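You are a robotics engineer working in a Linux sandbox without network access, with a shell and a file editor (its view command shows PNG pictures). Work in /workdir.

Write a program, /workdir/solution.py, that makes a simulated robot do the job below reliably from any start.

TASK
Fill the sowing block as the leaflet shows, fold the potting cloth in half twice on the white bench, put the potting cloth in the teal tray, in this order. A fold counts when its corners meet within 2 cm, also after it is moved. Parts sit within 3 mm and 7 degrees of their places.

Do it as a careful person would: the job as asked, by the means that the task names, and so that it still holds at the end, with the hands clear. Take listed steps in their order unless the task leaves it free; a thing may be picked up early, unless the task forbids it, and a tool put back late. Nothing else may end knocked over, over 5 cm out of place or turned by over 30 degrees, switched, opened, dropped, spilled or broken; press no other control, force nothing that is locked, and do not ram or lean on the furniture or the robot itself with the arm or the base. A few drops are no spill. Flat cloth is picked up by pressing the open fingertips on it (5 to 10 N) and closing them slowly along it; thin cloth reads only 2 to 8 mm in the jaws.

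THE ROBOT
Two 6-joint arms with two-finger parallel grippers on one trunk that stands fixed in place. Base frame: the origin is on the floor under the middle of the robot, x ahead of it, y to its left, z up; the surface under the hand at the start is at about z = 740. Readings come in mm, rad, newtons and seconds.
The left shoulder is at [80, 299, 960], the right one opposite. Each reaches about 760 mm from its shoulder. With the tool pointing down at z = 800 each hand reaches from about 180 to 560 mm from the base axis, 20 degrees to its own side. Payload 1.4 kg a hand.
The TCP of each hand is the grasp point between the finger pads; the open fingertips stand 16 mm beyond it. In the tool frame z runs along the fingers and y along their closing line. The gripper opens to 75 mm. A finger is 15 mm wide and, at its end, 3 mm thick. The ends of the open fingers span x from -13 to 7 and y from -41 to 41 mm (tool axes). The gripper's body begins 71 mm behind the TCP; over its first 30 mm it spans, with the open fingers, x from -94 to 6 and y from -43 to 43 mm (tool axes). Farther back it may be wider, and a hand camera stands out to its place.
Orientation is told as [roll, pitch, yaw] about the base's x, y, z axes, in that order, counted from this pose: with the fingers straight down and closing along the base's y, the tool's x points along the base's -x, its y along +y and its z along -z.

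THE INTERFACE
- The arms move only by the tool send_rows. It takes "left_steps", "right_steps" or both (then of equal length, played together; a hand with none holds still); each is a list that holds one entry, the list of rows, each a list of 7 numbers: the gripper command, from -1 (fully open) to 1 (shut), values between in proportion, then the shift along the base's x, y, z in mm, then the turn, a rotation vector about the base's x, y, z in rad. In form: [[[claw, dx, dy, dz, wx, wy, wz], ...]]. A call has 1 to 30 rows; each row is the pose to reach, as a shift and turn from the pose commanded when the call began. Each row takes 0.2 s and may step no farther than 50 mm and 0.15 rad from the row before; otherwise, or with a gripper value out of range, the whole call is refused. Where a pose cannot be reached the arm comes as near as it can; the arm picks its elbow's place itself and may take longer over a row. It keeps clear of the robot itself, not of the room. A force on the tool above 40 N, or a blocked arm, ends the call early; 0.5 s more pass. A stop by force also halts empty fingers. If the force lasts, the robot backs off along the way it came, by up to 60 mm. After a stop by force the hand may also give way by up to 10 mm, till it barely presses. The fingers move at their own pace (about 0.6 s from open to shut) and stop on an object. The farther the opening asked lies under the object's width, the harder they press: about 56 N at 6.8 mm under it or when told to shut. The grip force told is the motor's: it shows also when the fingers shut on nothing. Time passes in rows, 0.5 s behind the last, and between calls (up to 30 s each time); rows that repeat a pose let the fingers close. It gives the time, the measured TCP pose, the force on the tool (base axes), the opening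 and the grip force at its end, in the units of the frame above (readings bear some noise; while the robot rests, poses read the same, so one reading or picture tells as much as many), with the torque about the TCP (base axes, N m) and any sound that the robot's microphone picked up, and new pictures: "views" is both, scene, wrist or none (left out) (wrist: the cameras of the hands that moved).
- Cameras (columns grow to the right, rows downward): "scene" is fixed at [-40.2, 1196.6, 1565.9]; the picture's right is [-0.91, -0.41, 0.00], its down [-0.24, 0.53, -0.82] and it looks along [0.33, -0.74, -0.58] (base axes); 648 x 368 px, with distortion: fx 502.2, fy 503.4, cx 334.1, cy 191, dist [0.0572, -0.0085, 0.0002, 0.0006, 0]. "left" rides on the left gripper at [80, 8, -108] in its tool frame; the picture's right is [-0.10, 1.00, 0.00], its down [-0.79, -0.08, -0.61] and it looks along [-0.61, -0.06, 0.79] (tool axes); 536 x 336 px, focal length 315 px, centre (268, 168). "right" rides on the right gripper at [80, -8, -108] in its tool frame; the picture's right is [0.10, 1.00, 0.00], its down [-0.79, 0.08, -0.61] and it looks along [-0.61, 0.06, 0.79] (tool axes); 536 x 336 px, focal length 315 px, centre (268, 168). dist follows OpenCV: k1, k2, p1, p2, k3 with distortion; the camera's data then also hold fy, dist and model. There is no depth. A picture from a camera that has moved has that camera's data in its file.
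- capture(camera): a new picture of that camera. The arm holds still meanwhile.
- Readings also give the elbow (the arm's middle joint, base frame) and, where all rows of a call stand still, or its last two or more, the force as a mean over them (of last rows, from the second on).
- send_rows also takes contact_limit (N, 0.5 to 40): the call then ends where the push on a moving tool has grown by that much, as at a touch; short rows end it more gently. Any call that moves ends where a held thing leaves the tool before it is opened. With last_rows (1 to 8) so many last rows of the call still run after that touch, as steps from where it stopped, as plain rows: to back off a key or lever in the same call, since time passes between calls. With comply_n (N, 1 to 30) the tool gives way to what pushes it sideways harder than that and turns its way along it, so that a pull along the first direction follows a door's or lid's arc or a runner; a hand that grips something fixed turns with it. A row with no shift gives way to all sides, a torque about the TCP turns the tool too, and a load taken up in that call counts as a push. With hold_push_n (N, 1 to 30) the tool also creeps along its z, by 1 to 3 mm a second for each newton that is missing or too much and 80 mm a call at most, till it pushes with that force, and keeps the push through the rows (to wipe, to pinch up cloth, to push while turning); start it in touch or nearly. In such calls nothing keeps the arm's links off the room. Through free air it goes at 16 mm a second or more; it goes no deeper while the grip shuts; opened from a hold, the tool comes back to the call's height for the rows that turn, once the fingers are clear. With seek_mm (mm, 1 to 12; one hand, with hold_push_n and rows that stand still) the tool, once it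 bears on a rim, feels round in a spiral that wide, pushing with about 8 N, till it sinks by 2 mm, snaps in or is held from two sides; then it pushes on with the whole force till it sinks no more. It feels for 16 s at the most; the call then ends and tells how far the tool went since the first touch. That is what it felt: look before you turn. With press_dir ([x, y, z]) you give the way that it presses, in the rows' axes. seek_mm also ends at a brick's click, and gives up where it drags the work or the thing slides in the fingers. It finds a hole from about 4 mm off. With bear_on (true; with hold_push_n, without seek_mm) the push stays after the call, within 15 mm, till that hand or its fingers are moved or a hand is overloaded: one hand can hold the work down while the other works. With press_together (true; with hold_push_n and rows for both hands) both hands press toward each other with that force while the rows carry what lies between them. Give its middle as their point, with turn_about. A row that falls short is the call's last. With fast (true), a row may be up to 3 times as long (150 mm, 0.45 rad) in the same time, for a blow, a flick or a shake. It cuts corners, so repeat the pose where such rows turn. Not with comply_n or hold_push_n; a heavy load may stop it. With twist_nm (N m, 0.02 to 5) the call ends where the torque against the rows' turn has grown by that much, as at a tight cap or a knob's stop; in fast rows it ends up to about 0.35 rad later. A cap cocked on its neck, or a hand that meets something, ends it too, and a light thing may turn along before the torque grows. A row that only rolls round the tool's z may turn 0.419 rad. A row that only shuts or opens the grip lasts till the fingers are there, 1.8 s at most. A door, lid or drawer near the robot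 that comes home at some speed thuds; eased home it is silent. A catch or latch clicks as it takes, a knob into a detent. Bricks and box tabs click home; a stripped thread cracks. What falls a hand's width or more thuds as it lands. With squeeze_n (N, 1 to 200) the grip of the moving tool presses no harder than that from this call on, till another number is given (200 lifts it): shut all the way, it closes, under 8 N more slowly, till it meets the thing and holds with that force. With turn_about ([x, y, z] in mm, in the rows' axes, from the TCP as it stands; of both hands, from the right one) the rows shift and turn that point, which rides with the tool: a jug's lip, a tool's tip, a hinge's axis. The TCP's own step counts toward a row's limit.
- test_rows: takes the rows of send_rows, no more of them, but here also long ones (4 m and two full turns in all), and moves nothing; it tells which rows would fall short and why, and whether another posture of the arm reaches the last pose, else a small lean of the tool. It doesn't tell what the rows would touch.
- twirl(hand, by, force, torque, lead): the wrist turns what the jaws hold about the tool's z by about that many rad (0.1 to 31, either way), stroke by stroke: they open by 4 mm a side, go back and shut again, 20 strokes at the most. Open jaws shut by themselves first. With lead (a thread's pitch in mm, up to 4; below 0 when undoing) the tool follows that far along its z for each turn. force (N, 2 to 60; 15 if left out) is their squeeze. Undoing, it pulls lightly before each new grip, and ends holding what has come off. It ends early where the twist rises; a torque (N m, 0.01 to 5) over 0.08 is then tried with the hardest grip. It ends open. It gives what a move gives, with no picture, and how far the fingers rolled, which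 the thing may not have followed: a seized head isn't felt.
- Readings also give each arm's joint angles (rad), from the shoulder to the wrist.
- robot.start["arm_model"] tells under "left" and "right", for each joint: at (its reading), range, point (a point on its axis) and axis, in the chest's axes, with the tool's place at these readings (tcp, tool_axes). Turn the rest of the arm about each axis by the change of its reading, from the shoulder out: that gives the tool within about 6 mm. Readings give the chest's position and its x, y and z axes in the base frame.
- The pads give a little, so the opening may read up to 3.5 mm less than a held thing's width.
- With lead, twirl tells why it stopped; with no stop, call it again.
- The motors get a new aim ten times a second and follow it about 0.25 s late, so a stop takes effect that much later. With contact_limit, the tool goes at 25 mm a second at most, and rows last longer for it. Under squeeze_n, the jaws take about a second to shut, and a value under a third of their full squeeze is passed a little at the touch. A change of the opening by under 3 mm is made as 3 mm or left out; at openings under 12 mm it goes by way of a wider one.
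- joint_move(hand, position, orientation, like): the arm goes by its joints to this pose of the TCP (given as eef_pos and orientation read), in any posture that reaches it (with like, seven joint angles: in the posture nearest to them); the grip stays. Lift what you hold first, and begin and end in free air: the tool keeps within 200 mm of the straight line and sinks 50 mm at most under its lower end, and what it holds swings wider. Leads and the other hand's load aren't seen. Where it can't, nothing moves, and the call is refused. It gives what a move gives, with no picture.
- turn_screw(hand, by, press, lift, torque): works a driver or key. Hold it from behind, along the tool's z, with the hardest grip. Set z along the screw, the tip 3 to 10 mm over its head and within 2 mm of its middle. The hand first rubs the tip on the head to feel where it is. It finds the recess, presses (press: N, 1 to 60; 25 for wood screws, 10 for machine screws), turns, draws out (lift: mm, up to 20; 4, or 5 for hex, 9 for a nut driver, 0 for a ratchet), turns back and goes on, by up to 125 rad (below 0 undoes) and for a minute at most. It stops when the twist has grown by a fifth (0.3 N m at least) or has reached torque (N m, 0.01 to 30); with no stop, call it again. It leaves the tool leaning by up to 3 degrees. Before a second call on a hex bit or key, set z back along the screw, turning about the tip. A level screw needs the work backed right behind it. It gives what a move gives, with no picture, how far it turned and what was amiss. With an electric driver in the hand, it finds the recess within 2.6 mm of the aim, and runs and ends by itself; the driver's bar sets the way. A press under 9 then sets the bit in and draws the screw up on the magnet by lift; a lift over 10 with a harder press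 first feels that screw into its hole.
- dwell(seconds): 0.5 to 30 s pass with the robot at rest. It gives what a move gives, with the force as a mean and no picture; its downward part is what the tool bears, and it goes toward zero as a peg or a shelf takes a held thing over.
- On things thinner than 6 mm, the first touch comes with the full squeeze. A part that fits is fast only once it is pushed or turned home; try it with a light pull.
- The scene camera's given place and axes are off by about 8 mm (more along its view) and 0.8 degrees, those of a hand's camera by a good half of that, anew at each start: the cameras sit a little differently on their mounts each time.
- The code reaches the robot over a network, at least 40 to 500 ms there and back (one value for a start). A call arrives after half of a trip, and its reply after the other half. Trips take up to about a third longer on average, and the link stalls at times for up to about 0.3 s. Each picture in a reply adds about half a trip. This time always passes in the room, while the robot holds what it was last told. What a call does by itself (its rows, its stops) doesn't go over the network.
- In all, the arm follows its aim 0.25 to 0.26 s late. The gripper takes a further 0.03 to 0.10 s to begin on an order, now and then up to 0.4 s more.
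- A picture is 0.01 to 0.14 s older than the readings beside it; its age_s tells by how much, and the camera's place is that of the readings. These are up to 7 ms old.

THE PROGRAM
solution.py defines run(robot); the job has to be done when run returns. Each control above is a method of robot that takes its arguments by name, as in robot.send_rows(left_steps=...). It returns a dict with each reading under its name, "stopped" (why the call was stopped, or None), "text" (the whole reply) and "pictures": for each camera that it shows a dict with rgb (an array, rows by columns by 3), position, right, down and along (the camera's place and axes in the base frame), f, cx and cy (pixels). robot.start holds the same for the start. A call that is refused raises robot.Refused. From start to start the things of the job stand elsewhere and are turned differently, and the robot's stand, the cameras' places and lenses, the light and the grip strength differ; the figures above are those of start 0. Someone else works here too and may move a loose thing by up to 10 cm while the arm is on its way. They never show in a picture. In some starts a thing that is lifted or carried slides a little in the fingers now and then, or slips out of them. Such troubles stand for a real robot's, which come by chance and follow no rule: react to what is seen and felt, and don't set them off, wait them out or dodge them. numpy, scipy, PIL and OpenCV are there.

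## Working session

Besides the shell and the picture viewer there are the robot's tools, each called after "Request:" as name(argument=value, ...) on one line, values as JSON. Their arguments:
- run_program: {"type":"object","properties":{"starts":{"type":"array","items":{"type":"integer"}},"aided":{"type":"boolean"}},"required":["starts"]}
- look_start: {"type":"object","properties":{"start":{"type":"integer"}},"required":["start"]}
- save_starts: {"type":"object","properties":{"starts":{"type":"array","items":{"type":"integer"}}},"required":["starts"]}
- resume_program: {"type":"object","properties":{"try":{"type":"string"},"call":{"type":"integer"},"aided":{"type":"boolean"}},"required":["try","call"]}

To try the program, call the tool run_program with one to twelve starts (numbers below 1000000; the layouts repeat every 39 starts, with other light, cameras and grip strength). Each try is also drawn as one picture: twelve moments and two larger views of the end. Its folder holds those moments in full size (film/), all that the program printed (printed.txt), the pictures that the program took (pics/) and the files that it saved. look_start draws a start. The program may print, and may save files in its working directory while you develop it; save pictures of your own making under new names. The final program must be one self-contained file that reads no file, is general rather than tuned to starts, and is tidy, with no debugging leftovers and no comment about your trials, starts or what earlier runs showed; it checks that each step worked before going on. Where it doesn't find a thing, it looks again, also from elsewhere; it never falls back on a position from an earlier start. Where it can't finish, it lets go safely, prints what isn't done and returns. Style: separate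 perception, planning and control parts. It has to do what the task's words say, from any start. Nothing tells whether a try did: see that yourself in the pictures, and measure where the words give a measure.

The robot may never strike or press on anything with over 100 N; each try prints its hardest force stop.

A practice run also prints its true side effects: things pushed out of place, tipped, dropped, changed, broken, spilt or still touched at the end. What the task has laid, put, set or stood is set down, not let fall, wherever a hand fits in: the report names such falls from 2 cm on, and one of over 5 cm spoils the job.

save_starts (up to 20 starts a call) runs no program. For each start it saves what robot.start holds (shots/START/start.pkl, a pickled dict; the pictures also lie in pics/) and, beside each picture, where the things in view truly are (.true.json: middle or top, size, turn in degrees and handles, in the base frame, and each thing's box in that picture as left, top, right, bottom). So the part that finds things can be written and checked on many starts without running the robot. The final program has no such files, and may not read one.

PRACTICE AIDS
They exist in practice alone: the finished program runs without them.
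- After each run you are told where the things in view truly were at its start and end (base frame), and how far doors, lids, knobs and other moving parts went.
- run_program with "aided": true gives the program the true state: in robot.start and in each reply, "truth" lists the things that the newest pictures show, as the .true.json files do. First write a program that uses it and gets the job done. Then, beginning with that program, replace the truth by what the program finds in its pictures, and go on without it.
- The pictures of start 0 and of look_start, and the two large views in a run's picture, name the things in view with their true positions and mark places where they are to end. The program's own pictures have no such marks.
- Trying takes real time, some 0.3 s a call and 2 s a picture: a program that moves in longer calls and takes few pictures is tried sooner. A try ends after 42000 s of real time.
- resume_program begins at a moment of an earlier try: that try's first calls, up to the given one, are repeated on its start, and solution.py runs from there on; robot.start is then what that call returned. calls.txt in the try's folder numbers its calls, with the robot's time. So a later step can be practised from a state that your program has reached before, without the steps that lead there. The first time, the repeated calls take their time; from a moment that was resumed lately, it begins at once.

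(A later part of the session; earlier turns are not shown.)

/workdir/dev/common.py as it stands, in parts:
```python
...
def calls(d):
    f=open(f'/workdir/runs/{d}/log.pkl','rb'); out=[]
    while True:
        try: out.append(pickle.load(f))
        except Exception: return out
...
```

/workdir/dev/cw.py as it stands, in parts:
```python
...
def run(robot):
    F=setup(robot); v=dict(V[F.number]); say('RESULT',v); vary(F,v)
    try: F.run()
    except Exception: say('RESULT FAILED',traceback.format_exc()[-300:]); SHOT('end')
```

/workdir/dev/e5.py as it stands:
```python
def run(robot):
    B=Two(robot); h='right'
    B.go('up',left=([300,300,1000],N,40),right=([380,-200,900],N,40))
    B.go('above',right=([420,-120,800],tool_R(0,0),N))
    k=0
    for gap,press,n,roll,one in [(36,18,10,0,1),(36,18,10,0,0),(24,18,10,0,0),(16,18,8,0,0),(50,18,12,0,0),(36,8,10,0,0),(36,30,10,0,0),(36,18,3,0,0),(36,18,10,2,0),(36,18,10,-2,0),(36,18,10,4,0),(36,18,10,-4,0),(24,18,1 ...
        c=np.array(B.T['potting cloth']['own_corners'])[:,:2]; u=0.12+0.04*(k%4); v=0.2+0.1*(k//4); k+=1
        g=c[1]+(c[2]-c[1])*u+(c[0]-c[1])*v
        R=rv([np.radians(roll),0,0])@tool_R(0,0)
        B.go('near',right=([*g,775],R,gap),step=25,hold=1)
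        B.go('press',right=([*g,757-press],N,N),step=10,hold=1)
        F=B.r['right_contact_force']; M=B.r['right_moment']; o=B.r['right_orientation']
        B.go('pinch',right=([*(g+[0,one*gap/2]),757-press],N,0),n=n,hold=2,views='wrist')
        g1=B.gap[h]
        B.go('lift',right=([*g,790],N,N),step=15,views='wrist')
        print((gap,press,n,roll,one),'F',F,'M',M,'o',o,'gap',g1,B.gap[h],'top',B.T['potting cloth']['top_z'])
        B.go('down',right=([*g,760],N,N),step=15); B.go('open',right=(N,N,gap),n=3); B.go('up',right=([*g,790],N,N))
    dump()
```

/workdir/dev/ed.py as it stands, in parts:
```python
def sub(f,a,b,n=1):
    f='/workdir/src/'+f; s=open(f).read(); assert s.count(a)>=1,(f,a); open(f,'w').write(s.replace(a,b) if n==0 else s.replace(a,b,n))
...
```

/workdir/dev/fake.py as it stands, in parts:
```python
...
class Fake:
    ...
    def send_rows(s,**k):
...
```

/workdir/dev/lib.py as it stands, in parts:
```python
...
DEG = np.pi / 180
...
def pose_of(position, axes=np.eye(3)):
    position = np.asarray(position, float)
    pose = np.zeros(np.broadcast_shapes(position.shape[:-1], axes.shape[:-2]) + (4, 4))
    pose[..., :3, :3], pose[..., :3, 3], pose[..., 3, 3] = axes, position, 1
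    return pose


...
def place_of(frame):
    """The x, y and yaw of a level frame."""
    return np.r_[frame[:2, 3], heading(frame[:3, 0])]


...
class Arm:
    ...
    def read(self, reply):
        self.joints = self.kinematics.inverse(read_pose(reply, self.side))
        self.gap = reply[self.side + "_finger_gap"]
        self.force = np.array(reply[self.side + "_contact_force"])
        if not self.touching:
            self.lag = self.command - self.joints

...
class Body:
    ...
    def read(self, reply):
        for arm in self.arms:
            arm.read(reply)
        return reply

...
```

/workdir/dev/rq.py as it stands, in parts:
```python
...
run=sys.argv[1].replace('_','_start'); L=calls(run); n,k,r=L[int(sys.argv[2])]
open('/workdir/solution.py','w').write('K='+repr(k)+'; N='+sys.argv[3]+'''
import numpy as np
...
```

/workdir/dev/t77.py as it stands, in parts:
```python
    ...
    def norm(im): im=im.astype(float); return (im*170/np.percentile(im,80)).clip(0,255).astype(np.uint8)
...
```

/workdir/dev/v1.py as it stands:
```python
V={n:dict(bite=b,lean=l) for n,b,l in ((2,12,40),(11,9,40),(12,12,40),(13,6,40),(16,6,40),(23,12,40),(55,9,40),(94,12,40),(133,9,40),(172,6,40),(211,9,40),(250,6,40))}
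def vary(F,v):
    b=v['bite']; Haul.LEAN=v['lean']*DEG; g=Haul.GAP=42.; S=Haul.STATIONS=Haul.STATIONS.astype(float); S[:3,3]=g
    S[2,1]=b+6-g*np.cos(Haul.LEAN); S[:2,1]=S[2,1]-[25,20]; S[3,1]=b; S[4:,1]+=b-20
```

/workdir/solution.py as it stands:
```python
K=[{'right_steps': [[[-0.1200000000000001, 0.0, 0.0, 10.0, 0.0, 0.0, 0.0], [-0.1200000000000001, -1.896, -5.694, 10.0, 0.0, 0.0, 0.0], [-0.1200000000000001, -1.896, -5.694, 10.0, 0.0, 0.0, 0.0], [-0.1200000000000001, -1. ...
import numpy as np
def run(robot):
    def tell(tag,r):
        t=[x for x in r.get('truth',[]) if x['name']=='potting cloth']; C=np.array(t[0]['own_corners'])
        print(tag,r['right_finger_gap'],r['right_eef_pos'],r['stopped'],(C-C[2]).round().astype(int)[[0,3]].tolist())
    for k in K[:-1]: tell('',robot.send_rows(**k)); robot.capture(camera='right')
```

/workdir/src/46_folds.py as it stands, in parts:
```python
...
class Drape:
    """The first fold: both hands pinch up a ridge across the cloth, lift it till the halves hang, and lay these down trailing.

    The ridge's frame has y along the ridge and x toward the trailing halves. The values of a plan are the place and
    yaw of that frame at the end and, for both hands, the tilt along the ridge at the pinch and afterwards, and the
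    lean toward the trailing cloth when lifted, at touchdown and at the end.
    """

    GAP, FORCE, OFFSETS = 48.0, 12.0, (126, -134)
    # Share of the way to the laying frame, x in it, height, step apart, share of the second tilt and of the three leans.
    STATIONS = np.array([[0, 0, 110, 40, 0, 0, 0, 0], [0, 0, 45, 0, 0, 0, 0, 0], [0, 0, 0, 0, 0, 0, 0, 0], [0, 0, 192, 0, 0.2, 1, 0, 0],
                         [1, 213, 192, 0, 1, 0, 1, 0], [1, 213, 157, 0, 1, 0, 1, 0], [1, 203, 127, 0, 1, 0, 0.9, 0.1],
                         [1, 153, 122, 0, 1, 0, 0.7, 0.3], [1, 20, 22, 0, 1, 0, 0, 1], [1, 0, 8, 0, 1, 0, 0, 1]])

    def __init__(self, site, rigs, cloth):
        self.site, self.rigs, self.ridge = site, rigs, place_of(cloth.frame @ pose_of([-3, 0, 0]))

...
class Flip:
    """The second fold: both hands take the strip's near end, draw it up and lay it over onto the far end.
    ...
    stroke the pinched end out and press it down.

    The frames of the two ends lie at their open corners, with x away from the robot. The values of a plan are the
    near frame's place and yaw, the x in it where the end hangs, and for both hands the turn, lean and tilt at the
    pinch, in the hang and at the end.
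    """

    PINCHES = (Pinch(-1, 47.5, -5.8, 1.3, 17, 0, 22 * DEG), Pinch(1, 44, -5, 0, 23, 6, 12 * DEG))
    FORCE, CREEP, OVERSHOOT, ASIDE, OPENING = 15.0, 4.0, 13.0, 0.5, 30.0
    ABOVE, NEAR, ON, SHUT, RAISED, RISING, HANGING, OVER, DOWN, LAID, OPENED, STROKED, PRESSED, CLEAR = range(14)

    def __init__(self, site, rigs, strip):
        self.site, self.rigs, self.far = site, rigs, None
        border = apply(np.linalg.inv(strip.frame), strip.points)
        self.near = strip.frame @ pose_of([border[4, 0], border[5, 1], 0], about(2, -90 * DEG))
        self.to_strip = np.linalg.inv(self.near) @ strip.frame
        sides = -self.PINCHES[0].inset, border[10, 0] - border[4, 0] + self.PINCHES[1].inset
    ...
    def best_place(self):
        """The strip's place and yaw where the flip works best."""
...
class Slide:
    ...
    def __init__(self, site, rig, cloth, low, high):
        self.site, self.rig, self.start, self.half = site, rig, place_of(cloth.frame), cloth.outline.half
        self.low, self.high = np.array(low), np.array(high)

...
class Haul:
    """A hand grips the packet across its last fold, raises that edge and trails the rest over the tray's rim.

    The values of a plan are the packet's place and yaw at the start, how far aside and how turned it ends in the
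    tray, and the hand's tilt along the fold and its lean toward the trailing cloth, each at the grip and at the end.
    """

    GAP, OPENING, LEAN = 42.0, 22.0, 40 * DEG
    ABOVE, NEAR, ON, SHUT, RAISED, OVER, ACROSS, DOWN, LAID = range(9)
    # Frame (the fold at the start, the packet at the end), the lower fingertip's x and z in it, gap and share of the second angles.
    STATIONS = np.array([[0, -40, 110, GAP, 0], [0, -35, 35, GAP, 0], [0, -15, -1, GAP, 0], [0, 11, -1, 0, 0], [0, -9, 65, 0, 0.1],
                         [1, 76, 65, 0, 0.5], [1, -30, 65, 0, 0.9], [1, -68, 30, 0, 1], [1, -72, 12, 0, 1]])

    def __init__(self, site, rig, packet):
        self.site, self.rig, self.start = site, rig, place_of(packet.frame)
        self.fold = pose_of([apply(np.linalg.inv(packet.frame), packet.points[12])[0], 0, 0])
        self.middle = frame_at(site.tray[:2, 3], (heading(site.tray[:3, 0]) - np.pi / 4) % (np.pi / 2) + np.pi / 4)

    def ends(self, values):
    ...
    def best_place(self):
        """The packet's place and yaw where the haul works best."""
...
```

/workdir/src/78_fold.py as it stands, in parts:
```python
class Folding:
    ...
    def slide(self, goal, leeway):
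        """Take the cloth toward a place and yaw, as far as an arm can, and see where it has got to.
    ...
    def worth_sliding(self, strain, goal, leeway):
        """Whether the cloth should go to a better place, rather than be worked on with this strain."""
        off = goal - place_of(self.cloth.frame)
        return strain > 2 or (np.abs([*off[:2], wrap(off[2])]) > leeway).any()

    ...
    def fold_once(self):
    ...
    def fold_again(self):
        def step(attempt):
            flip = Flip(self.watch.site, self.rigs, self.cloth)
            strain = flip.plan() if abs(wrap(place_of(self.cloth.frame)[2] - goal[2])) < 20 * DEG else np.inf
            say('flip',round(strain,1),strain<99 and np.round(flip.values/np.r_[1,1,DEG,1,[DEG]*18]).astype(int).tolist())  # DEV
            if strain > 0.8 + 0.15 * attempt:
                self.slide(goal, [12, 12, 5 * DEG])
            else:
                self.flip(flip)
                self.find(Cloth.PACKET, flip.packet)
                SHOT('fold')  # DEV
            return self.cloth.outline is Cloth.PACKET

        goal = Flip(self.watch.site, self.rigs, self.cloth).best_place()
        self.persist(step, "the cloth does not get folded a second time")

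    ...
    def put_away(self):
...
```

View /workdir/view/a.png

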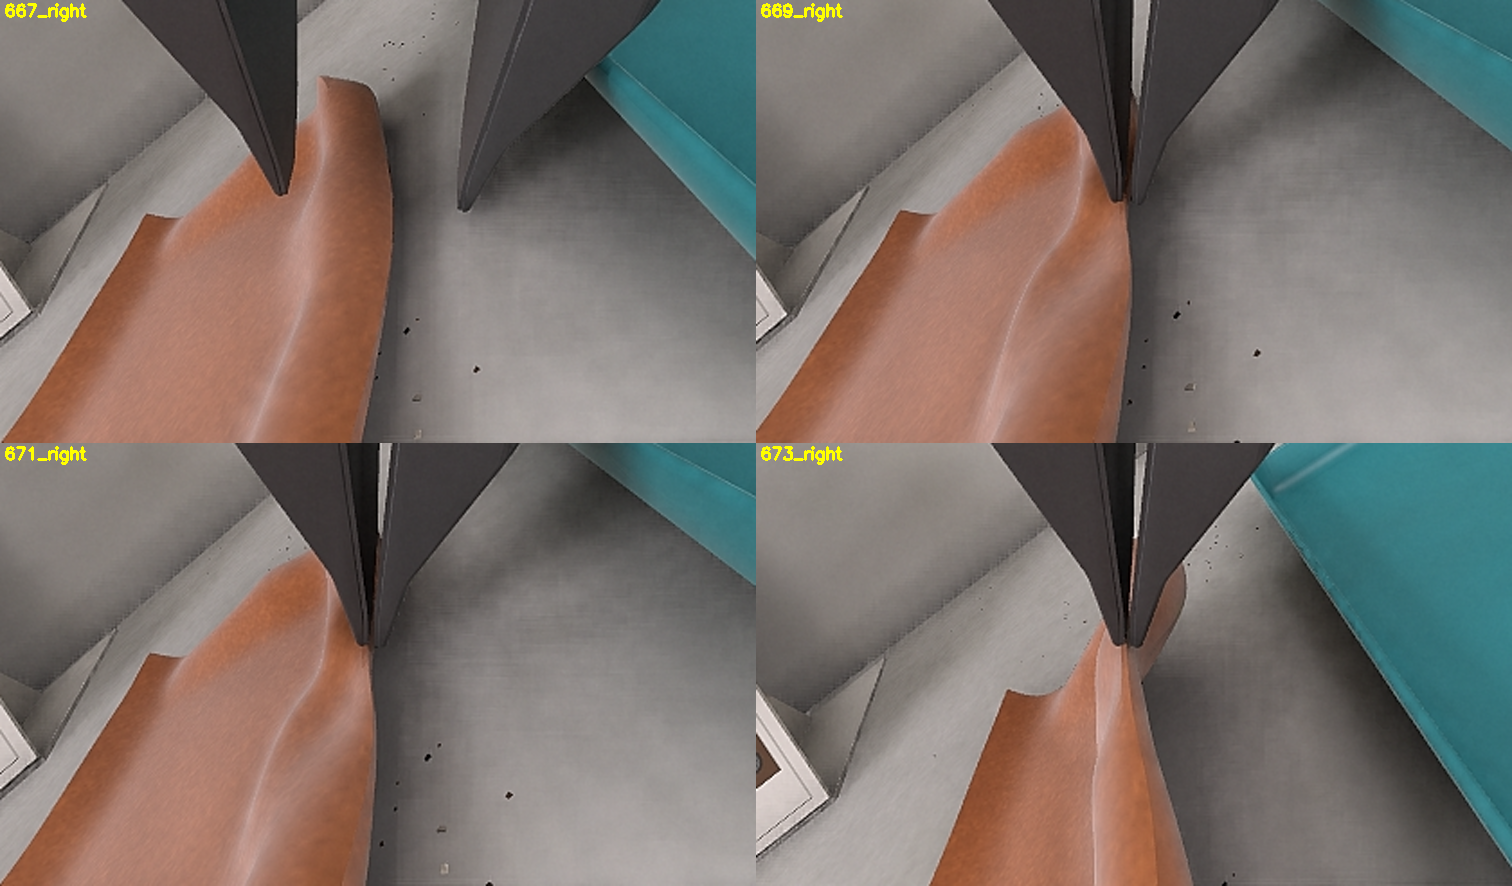

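```bash
cd /workdir/dev; cat > rh.py <<'E'
"""rh.py RUN call d0 d1: haul with the hand shifted along the packet's x by d0 at the start of the closing and d1 at its end"""
from common import *; import sys
L=calls(sys.argv[1].replace('_','_start')); n=int(sys.argv[2]); S=[x[1] for x in L[n+1:] if x[0]=='send_rows'][:5]; R=np.array(S[0]['right_steps'][0]); d0,d1=map(float,sys.argv[3:5]); g=1-2*42/75
r=[x[2] for x in L[:n+1] if 'right_orientation' in x[2]][-1]; u=R[-1,1:4]*[1,1,0]; u/=np.linalg.norm(u); print(u,R[-1])
side=[[g,*(u*d0*a+[0,0,z]),0,0,0] for a,z in((0,10),(1,10),(1,10),(1,5),(1,0),(1,0))]
R[:,1:4]+=np.minimum(np.arange(1,len(R)+1)/10,1)[:,None]*u*(d1-d0); S[0]={**S[0],'right_steps':[R.tolist()]}
if len(sys.argv)>5: S=S[:2]+[dict(right_steps=[[[1,*(-u*2*k+[0,0,6*k]),0,0,0] for k in range(1,11)]+[[1,*(-u*(20+10*k)+[0,0,60]),0,0,0] for k in range(1,16)]],views='none')]
K=[dict(right_steps=[np.array(side).tolist()],views='none')]+S
open('/workdir/solution.py','w').write('K='+repr(K)+'''
import numpy as np
def run(robot):
    for k in K:
        r=robot.send_rows(**{**k,'views':'wrist'}); t=[x for x in r.get('truth',[]) if x['name']=='potting cloth']; C=np.array(t[0]['own_corners'])
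        print(r['right_finger_gap'],r['stopped'],(C-C[2]).round().astype(int)[[0,3]].tolist(),end=' | ')
''')
E
python3 rh.py 068_5 606 -5 1
```

```text
[ 0.3155814   0.94889851 -0.        ] [ 1.00000000e+00  3.05376941e+00  9.18215457e+00 -1.31047531e+01
  2.57641683e-04 -2.61125554e-05  7.45717628e-06]
```

Request:
resume_program(try="068_start5", call=606, aided=true)

```text
start 5: the program ran to its end; ended at 1094 s after 6 calls; force stops 0; side effects: potting cloth is still touched; picture: runs/077_start5/film.png
truly, at the start (base frame, mm): sowing block middle [552.0, 247.0, 754.0], turned -92.0 degrees; red seed tube middle [434.0, 128.0, 769.0], turned 61.0 degrees; yellow seed tube middle [655.0, 185.0, 769.0], turned 112.0 degrees; blue seed tube middle [374.0, 401.0, 769.0], turned 175.0 degrees; green seed tube middle [414.0, 239.0, 769.0], turned 2.0 degrees; purple seed tube middle [431.0, 354.0, 769.0], turned 33.0 degrees; soil tamper middle [368.0, 122.0, 775.0], turned 123.0 degrees; dust blower middle [323.0, 227.0, 782.0], turned -148.0 degrees; leaf brush middle [313.0, 382.0, 781.0], turned 122.0 degrees; dropper bottle middle [304.0, 125.0, 780.0], turned -137.0 degrees; seedling dibber middle [524.0, 418.0, 784.0], turned -65.0 degrees; potting cloth middle [533.0, -92.0, 741.0], its own corners [[353.0, 71.0, 742.0], [362.0, -252.0, 741.0], [705.0, -248.0, 741.0], [695.0, 75.0, 741.0]], 100% lying open; white bench top [598.0, -50.0, 740.0], turned -90.0 degrees; teal tray top [561.0, -403.0, 744.0], turned -100.0 degrees
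truly, at the end (base frame, mm): sowing block middle [552.0, 247.0, 754.0], turned -92.0 degrees; red seed tube middle [587.0, 348.0, 779.0], turned 131.0 degrees; yellow seed tube middle [585.0, 297.0, 779.0], turned -177.0 degrees; blue seed tube middle [583.0, 245.0, 779.0], turned 152.0 degrees; green seed tube middle [581.0, 195.0, 779.0], turned 10.0 degrees; purple seed tube middle [579.0, 143.0, 779.0], turned 8.0 degrees; soil tamper middle [527.0, 350.0, 785.0], turned -173.0 degrees; dust blower middle [525.0, 299.0, 792.0], turned -133.0 degrees; leaf brush middle [523.0, 248.0, 791.0], turned 17.0 degrees; dropper bottle middle [521.0, 197.0, 790.0], turned 166.0 degrees; seedling dibber middle [517.0, 147.0, 794.0], turned -137.0 degrees; potting cloth middle [550.0, -407.0, 749.0], its own corners [[458.0, -347.0, 755.0], [482.0, -322.0, 745.0], [481.0, -319.0, 747.0], [486.0, -317.0, 756.0]], 27% lying open; teal tray top [561.0, -403.0, 744.0], turned -100.0 degrees; teal tray middle [561.0, -403.0, 752.0], turned -100.0 degrees; potted olive haworthia middle [863.0, -485.0, 787.0], turned -88.0 degrees; potted blunt-leaved haworthia middle [878.0, -390.0, 778.0], turned -95.0 degrees
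42.9 None [[-2, -2, 10], [6, 0, 10]] | 3.1 None [[-21, -18, 10], [7, 0, 10]] | 2.3 None [[-21, -19, 10], [7, 0, 10]] | 2.2 None [[-22, -21, 9], [7, 0, 10]] | 2.2 None [[-24, -29, 8], [5, 1, 9]] | 22.2 None [[-23, -28, 8], [5, 2, 9]] |
```

```bash
cd /workdir/dev; python3 rh.py 068_5 606 -8 -2 >/dev/null
```

```text
(no output)
```

Request:
resume_program(try="068_start5", call=606, aided=true)

```text
start 5: the program ran to its end; ended at 1094 s after 6 calls; force stops 0; side effects: none; picture: runs/078_start5/film.png
truly, at the start (base frame, mm): sowing block middle [552.0, 247.0, 754.0], turned -92.0 degrees; red seed tube middle [434.0, 128.0, 769.0], turned 61.0 degrees; yellow seed tube middle [655.0, 185.0, 769.0], turned 112.0 degrees; blue seed tube middle [374.0, 401.0, 769.0], turned 175.0 degrees; green seed tube middle [414.0, 239.0, 769.0], turned 2.0 degrees; purple seed tube middle [431.0, 354.0, 769.0], turned 33.0 degrees; soil tamper middle [368.0, 122.0, 775.0], turned 123.0 degrees; dust blower middle [323.0, 227.0, 782.0], turned -148.0 degrees; leaf brush middle [313.0, 382.0, 781.0], turned 122.0 degrees; dropper bottle middle [304.0, 125.0, 780.0], turned -137.0 degrees; seedling dibber middle [524.0, 418.0, 784.0], turned -65.0 degrees; potting cloth middle [533.0, -92.0, 741.0], its own corners [[353.0, 71.0, 742.0], [362.0, -252.0, 741.0], [705.0, -248.0, 741.0], [695.0, 75.0, 741.0]], 100% lying open; white bench top [598.0, -50.0, 740.0], turned -90.0 degrees; teal tray top [561.0, -403.0, 744.0], turned -100.0 degrees
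truly, at the end (base frame, mm): sowing block middle [552.0, 247.0, 754.0], turned -92.0 degrees; red seed tube middle [587.0, 348.0, 779.0], turned 131.0 degrees; yellow seed tube middle [585.0, 297.0, 779.0], turned -177.0 degrees; blue seed tube middle [583.0, 245.0, 779.0], turned 152.0 degrees; green seed tube middle [581.0, 195.0, 779.0], turned 10.0 degrees; purple seed tube middle [579.0, 143.0, 779.0], turned 8.0 degrees; soil tamper middle [527.0, 350.0, 785.0], turned -173.0 degrees; dust blower middle [525.0, 299.0, 792.0], turned -133.0 degrees; leaf brush middle [523.0, 248.0, 791.0], turned 17.0 degrees; dropper bottle middle [521.0, 197.0, 790.0], turned 166.0 degrees; seedling dibber middle [517.0, 147.0, 794.0], turned -137.0 degrees; potting cloth middle [554.0, -400.0, 749.0], its own corners [[480.0, -315.0, 758.0], [483.0, -320.0, 745.0], [482.0, -316.0, 747.0], [488.0, -313.0, 757.0]], 27% lying open; teal tray top [561.0, -403.0, 744.0], turned -100.0 degrees; teal tray middle [561.0, -403.0, 752.0], turned -100.0 degrees; potted olive haworthia middle [863.0, -485.0, 787.0], turned -88.0 degrees; potted blunt-leaved haworthia middle [878.0, -390.0, 778.0], turned -95.0 degrees
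42.9 None [[-2, -2, 10], [6, 0, 10]] | 2.8 None [[-1, -2, 10], [6, 0, 10]] | 1.6 None [[-2, -2, 10], [6, 0, 10]] | 1.6 None [[0, 0, 10], [7, 1, 10]] | 1.5 None [[-2, 2, 11], [6, 3, 10]] | 21.4 None [[-2, 1, 11], [6, 3, 10]] |
```

```bash
cd /workdir/dev; python3 rh.py 068_5 606 -3 -3 >/dev/null
```

```text
(no output)
```

Request:
resume_program(try="068_start5", call=606, aided=true)

```text
start 5: the program ran to its end; ended at 1094 s after 6 calls; force stops 0; side effects: potting cloth is still touched; picture: runs/079_start5/film.png
truly, at the start (base frame, mm): sowing block middle [552.0, 247.0, 754.0], turned -92.0 degrees; red seed tube middle [434.0, 128.0, 769.0], turned 61.0 degrees; yellow seed tube middle [655.0, 185.0, 769.0], turned 112.0 degrees; blue seed tube middle [374.0, 401.0, 769.0], turned 175.0 degrees; green seed tube middle [414.0, 239.0, 769.0], turned 2.0 degrees; purple seed tube middle [431.0, 354.0, 769.0], turned 33.0 degrees; soil tamper middle [368.0, 122.0, 775.0], turned 123.0 degrees; dust blower middle [323.0, 227.0, 782.0], turned -148.0 degrees; leaf brush middle [313.0, 382.0, 781.0], turned 122.0 degrees; dropper bottle middle [304.0, 125.0, 780.0], turned -137.0 degrees; seedling dibber middle [524.0, 418.0, 784.0], turned -65.0 degrees; potting cloth middle [533.0, -92.0, 741.0], its own corners [[353.0, 71.0, 742.0], [362.0, -252.0, 741.0], [705.0, -248.0, 741.0], [695.0, 75.0, 741.0]], 100% lying open; white bench top [598.0, -50.0, 740.0], turned -90.0 degrees; teal tray top [561.0, -403.0, 744.0], turned -100.0 degrees
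truly, at the end (base frame, mm): sowing block middle [552.0, 247.0, 754.0], turned -92.0 degrees; red seed tube middle [587.0, 348.0, 779.0], turned 131.0 degrees; yellow seed tube middle [585.0, 297.0, 779.0], turned -177.0 degrees; blue seed tube middle [583.0, 245.0, 779.0], turned 152.0 degrees; green seed tube middle [581.0, 195.0, 779.0], turned 10.0 degrees; purple seed tube middle [579.0, 143.0, 779.0], turned 8.0 degrees; soil tamper middle [527.0, 350.0, 785.0], turned -173.0 degrees; dust blower middle [525.0, 299.0, 792.0], turned -133.0 degrees; leaf brush middle [523.0, 248.0, 791.0], turned 17.0 degrees; dropper bottle middle [521.0, 197.0, 790.0], turned 166.0 degrees; seedling dibber middle [517.0, 147.0, 794.0], turned -137.0 degrees; potting cloth middle [554.0, -409.0, 749.0], its own corners [[471.0, -338.0, 756.0], [492.0, -321.0, 745.0], [491.0, -317.0, 747.0], [496.0, -316.0, 757.0]], 27% lying open; teal tray top [561.0, -403.0, 744.0], turned -100.0 degrees; teal tray middle [561.0, -403.0, 752.0], turned -100.0 degrees; potted olive haworthia middle [863.0, -485.0, 787.0], turned -88.0 degrees; potted blunt-leaved haworthia middle [878.0, -390.0, 778.0], turned -95.0 degrees
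42.9 None [[-2, -2, 10], [6, 0, 10]] | 2.9 None [[-13, -14, 10], [6, 0, 10]] | 2.2 None [[-13, -14, 10], [6, 0, 10]] | 2.0 None [[-14, -14, 10], [6, 0, 10]] | 2.0 None [[-20, -23, 9], [5, 1, 10]] | 22.0 None [[-20, -21, 9], [5, 1, 10]] |
```

```bash
cd /workdir/dev; n=$(grep -o "SHOT beak [0-9]*" ../runs/067_start16/log.txt | head -1 | cut -d' ' -f3); echo $n; python3 rh.py 067_16 $n -7 4 own
```

```text
256
[ 0.2001595   0.97976332 -0.        ] [ 1.00000000e+00  2.13224705e+00  1.04371634e+01 -1.32243071e+01
  2.63411006e-03 -4.88539441e-04  1.45185304e-04]
```

Request:
resume_program(try="067_start16", call=256, aided=true)

```text
start 16: the program crashed; ended at 413 s after 0 calls; force stops 0; side effects: none; picture: runs/080_start16/film.png
truly, at the start (base frame, mm): sowing block middle [499.0, 247.0, 754.0], turned -96.0 degrees; red seed tube middle [197.0, 170.0, 769.0], turned -68.0 degrees; yellow seed tube middle [308.0, 392.0, 769.0], turned 50.0 degrees; blue seed tube middle [356.0, 390.0, 769.0], turned -172.0 degrees; green seed tube middle [210.0, 452.0, 769.0], turned -107.0 degrees; purple seed tube middle [184.0, 294.0, 769.0], turned -54.0 degrees; soil tamper middle [307.0, 143.0, 775.0], turned 129.0 degrees; dust blower middle [359.0, 301.0, 782.0], turned -43.0 degrees; leaf brush middle [221.0, 356.0, 781.0], turned 102.0 degrees; dropper bottle middle [277.0, 293.0, 780.0], turned -9.0 degrees; seedling dibber middle [312.0, 219.0, 784.0], turned -116.0 degrees; potting cloth middle [379.0, -95.0, 741.0], its own corners [[187.0, 54.0, 742.0], [221.0, -268.0, 741.0], [562.0, -238.0, 741.0], [528.0, 84.0, 741.0]], 100% lying open; white bench top [498.0, -50.0, 740.0], turned -90.0 degrees; teal tray top [497.0, -458.0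, 744.0], turned -101.0 degrees
truly, at the end (base frame, mm): sowing block middle [499.0, 247.0, 754.0], turned -96.0 degrees; red seed tube middle [197.0, 170.0, 769.0], turned -68.0 degrees; yellow seed tube middle [308.0, 392.0, 769.0], turned 50.0 degrees; blue seed tube middle [356.0, 390.0, 769.0], turned -172.0 degrees; green seed tube middle [210.0, 452.0, 769.0], turned -107.0 degrees; purple seed tube middle [184.0, 294.0, 769.0], turned -54.0 degrees; soil tamper middle [307.0, 143.0, 775.0], turned 129.0 degrees; dust blower middle [359.0, 301.0, 782.0], turned -43.0 degrees; leaf brush middle [221.0, 356.0, 781.0], turned 102.0 degrees; dropper bottle middle [277.0, 293.0, 780.0], turned -9.0 degrees; seedling dibber middle [312.0, 219.0, 784.0], turned -116.0 degrees; potting cloth middle [528.0, -188.0, 745.0], its own corners [[457.0, -107.0, 753.0], [468.0, -105.0, 741.0], [458.0, -105.0, 742.0], [465.0, -93.0, 756.0]], 28% lying open; white bench top [498.0, -50.0, 740.0], turned -90.0 degrees; teal tray middle [497.0, -458.0, 752.0], turned -101.0 degrees; potted blunt-leaved haworthia middle [778.0, -390.0, 778.0], turned -95.0 degrees; potted olive haworthia middle [763.0, -485.0, 787.0], turned -88.0 degrees
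                                                                                                                                                                                                                                                                                                                                                                                                                                                                                                                                                                                                                                                                                                                                                                                                                                                                                                                                                                                                                                                                                                                                                                                                                                                                                                                                                                                                                                                                                                                                                                                                                                                                                                                                                                                                                                                                                                                                                                                                                                                                                                                                                                                                                                                                                                                                                                                                                                                                                                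                                                             ^^
NameError: name 'np' is not defined
```

```bash
cd /workdir/dev; sed -i "s/write('K='+repr(K)+'''/write('import numpy as np\\\\nK='+repr(K)+'''/" rh.py; python3 rh.py 067_16 256 -7 4 own >/dev/null; head -c 60 ../solution.py
```

```text
import numpy as np
K=[{'right_steps': [[[-0.1200000000000001
```

Request:
resume_program(try="067_start16", call=256, aided=true)

```text
start 16: the program ran to its end; ended at 425 s after 4 calls; force stops 0; side effects: potting cloth is still touched; picture: runs/081_start16/film.png
truly, at the start (base frame, mm): sowing block middle [499.0, 247.0, 754.0], turned -96.0 degrees; red seed tube middle [197.0, 170.0, 769.0], turned -68.0 degrees; yellow seed tube middle [308.0, 392.0, 769.0], turned 50.0 degrees; blue seed tube middle [356.0, 390.0, 769.0], turned -172.0 degrees; green seed tube middle [210.0, 452.0, 769.0], turned -107.0 degrees; purple seed tube middle [184.0, 294.0, 769.0], turned -54.0 degrees; soil tamper middle [307.0, 143.0, 775.0], turned 129.0 degrees; dust blower middle [359.0, 301.0, 782.0], turned -43.0 degrees; leaf brush middle [221.0, 356.0, 781.0], turned 102.0 degrees; dropper bottle middle [277.0, 293.0, 780.0], turned -9.0 degrees; seedling dibber middle [312.0, 219.0, 784.0], turned -116.0 degrees; potting cloth middle [379.0, -95.0, 741.0], its own corners [[187.0, 54.0, 742.0], [221.0, -268.0, 741.0], [562.0, -238.0, 741.0], [528.0, 84.0, 741.0]], 100% lying open; white bench top [498.0, -50.0, 740.0], turned -90.0 degrees; teal tray top [497.0, -458.0, 744.0], turned -101.0 degrees
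truly, at the end (base frame, mm): sowing block middle [499.0, 247.0, 754.0], turned -96.0 degrees; red seed tube middle [197.0, 170.0, 769.0], turned -68.0 degrees; yellow seed tube middle [308.0, 392.0, 769.0], turned 50.0 degrees; blue seed tube middle [356.0, 390.0, 769.0], turned -172.0 degrees; green seed tube middle [210.0, 452.0, 769.0], turned -107.0 degrees; purple seed tube middle [184.0, 294.0, 769.0], turned -54.0 degrees; soil tamper middle [307.0, 143.0, 775.0], turned 129.0 degrees; dust blower middle [359.0, 301.0, 782.0], turned -43.0 degrees; leaf brush middle [221.0, 356.0, 781.0], turned 102.0 degrees; dropper bottle middle [277.0, 293.0, 780.0], turned -9.0 degrees; seedling dibber middle [312.0, 219.0, 784.0], turned -116.0 degrees; potting cloth middle [493.0, -352.0, 770.0], its own corners [[420.0, -275.0, 748.0], [430.0, -277.0, 741.0], [420.0, -279.0, 741.0], [427.0, -265.0, 754.0]], 24% lying open; white bench top [498.0, -50.0, 740.0], turned -90.0 degrees; teal tray top [497.0, -458.0, 744.0], turned -101.0 degrees; teal tray middle [497.0, -458.0, 752.0], turned -101.0 degrees; potted olive haworthia middle [763.0, -485.0, 787.0], turned -88.0 degrees
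42.1 None [[-1, -2, 11], [7, 12, 14]] | 2.4 None [[-1, -1, 11], [7, 12, 14]] | 2.4 None [[-1, -1, 11], [7, 12, 14]] | 2.4 None [[0, 4, 7], [7, 14, 14]] |
```

```bash
cd /workdir/dev; cp -r ../src src_068
python3 - <<'E'
from ed import *
sub('46_folds.py','48.0, 12.0, (126, -134)','48.0, 12.0, (134, -134)')
sub('46_folds.py','cloth.frame @ pose_of([-3, 0, 0]))','cloth.frame)')
sub('46_folds.py','15.0, 4.0, 13.0, 0.5, 30.0','15.0, 4.0, 10.5, 1.5, 30.0')
sub('46_folds.py','[[0, -40, 110, GAP, 0], [0, -35, 35, GAP, 0], [0, -15, -1, GAP, 0], [0, 11, -1, 0, 0], [0, -9, 65, 0, 0.1],','[[0, -45, 110, GAP, 0], [0, -40, 35, GAP, 0], [0, -27, -1, GAP, 0], [0, 10, -1, 0, 0], [0, -9, 65, 0, 0.1],')
sub('46_folds.py','''trails the rest over the tray's rim.

''','''trails the rest over the tray's rim.

    The upper finger comes down on the front of the round fold, since behind its crest it would roll up the top layer.
''')
sub('78_fold.py','''            if strain > 0.8 + 0.15 * attempt:
                self.slide(goal, [12, 12, 5 * DEG])''','''            if strain > 0.8 + 0.15 * attempt and self.worth_sliding(strain, goal, leeway):
                self.slide(goal, leeway)''')
sub('78_fold.py','''        goal = Flip(self.watch.site, self.rigs, self.cloth).best_place()
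''','''        goal, leeway = Flip(self.watch.site, self.rigs, self.cloth).best_place(), [12, 12, 5 * DEG]
''')
s=open('cw.py').read().replace("try: F.run()","try: F.fold_once(); F.fold_again(); F.put_away()").replace("v=dict(V[F.number])","v=dict(V.get(F.number,{}))")
open('cw.py','w').write(s)
open('v1.py','w').write('''V={n:dict(x=x) for n,x in ((2,-3),(11,-1),(12,-3),(13,1),(16,1),(23,-1),(55,-3),(94,-1),(133,1),(172,-3),(211,-1),(250,1))}
def vary(F,v):
    init=Drape.__init__
    def mine(s,site,rigs,cloth): init(s,site,rigs,cloth); s.ridge=place_of(cloth.frame@pose_of([v['x'],0,0]))
    Drape.__init__=mine
''')
E
cat mkcal.py; ./build.sh cw.py v1.py
```

```text
"""collect calibrations of earlier runs into dev/cals.py (dev builds only)"""
import glob,pickle,os,numpy as np
out={}
for p in sorted(glob.glob('/workdir/runs/*/cal.pkl')):
    c=pickle.load(open(p,'rb'))
    if len(c['rigs']['left'][0])!=22 or '_start' not in p: continue
    st=pickle.load(open(os.path.dirname(p)+'/log.pkl','rb'))[2]
    if st['time_s']>0: continue
    key=tuple(round(v) for v in st['left_eef_pos']+st['right_eef_pos'])
    out[key]=(int(os.path.dirname(p).split('start')[1]),c['block'].round(4).tolist(),{s:(e.round(6).tolist(),m.round(6).tolist()) for s,(e,m) in c['rigs'].items()})
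open('/workdir/dev/cals.py','w').write('CALS='+repr(out)+'''
def begin(robot):
    robot=Recorder(robot); W=Workplace(robot); st=robot.start; here=np.array(st['left_eef_pos']+st['right_eef_pos'])
    c=[v for k,v in CALS.items() if np.abs(here-k).max()<2]
    if c:
        W.number,B,rigs=c[0]; W.block=np.array(B)
        for a in W.body.arms:
            a.rig.errors,m=map(np.array,rigs[a.side]); a.rig.mount=pose_of(m[:3,3],rot(rotvec(m[:3,:3])))
        W.views=[]
    else: W.views=W.survey(); W.number=None
    pickle.dump(dict(block=W.block,rigs={a.side:(a.rig.errors,a.rig.mount) for a in W.body.arms}),open('cal.pkl','wb'))
    return robot,W
''')
print(sorted(v[0] for v in out.values()))
```

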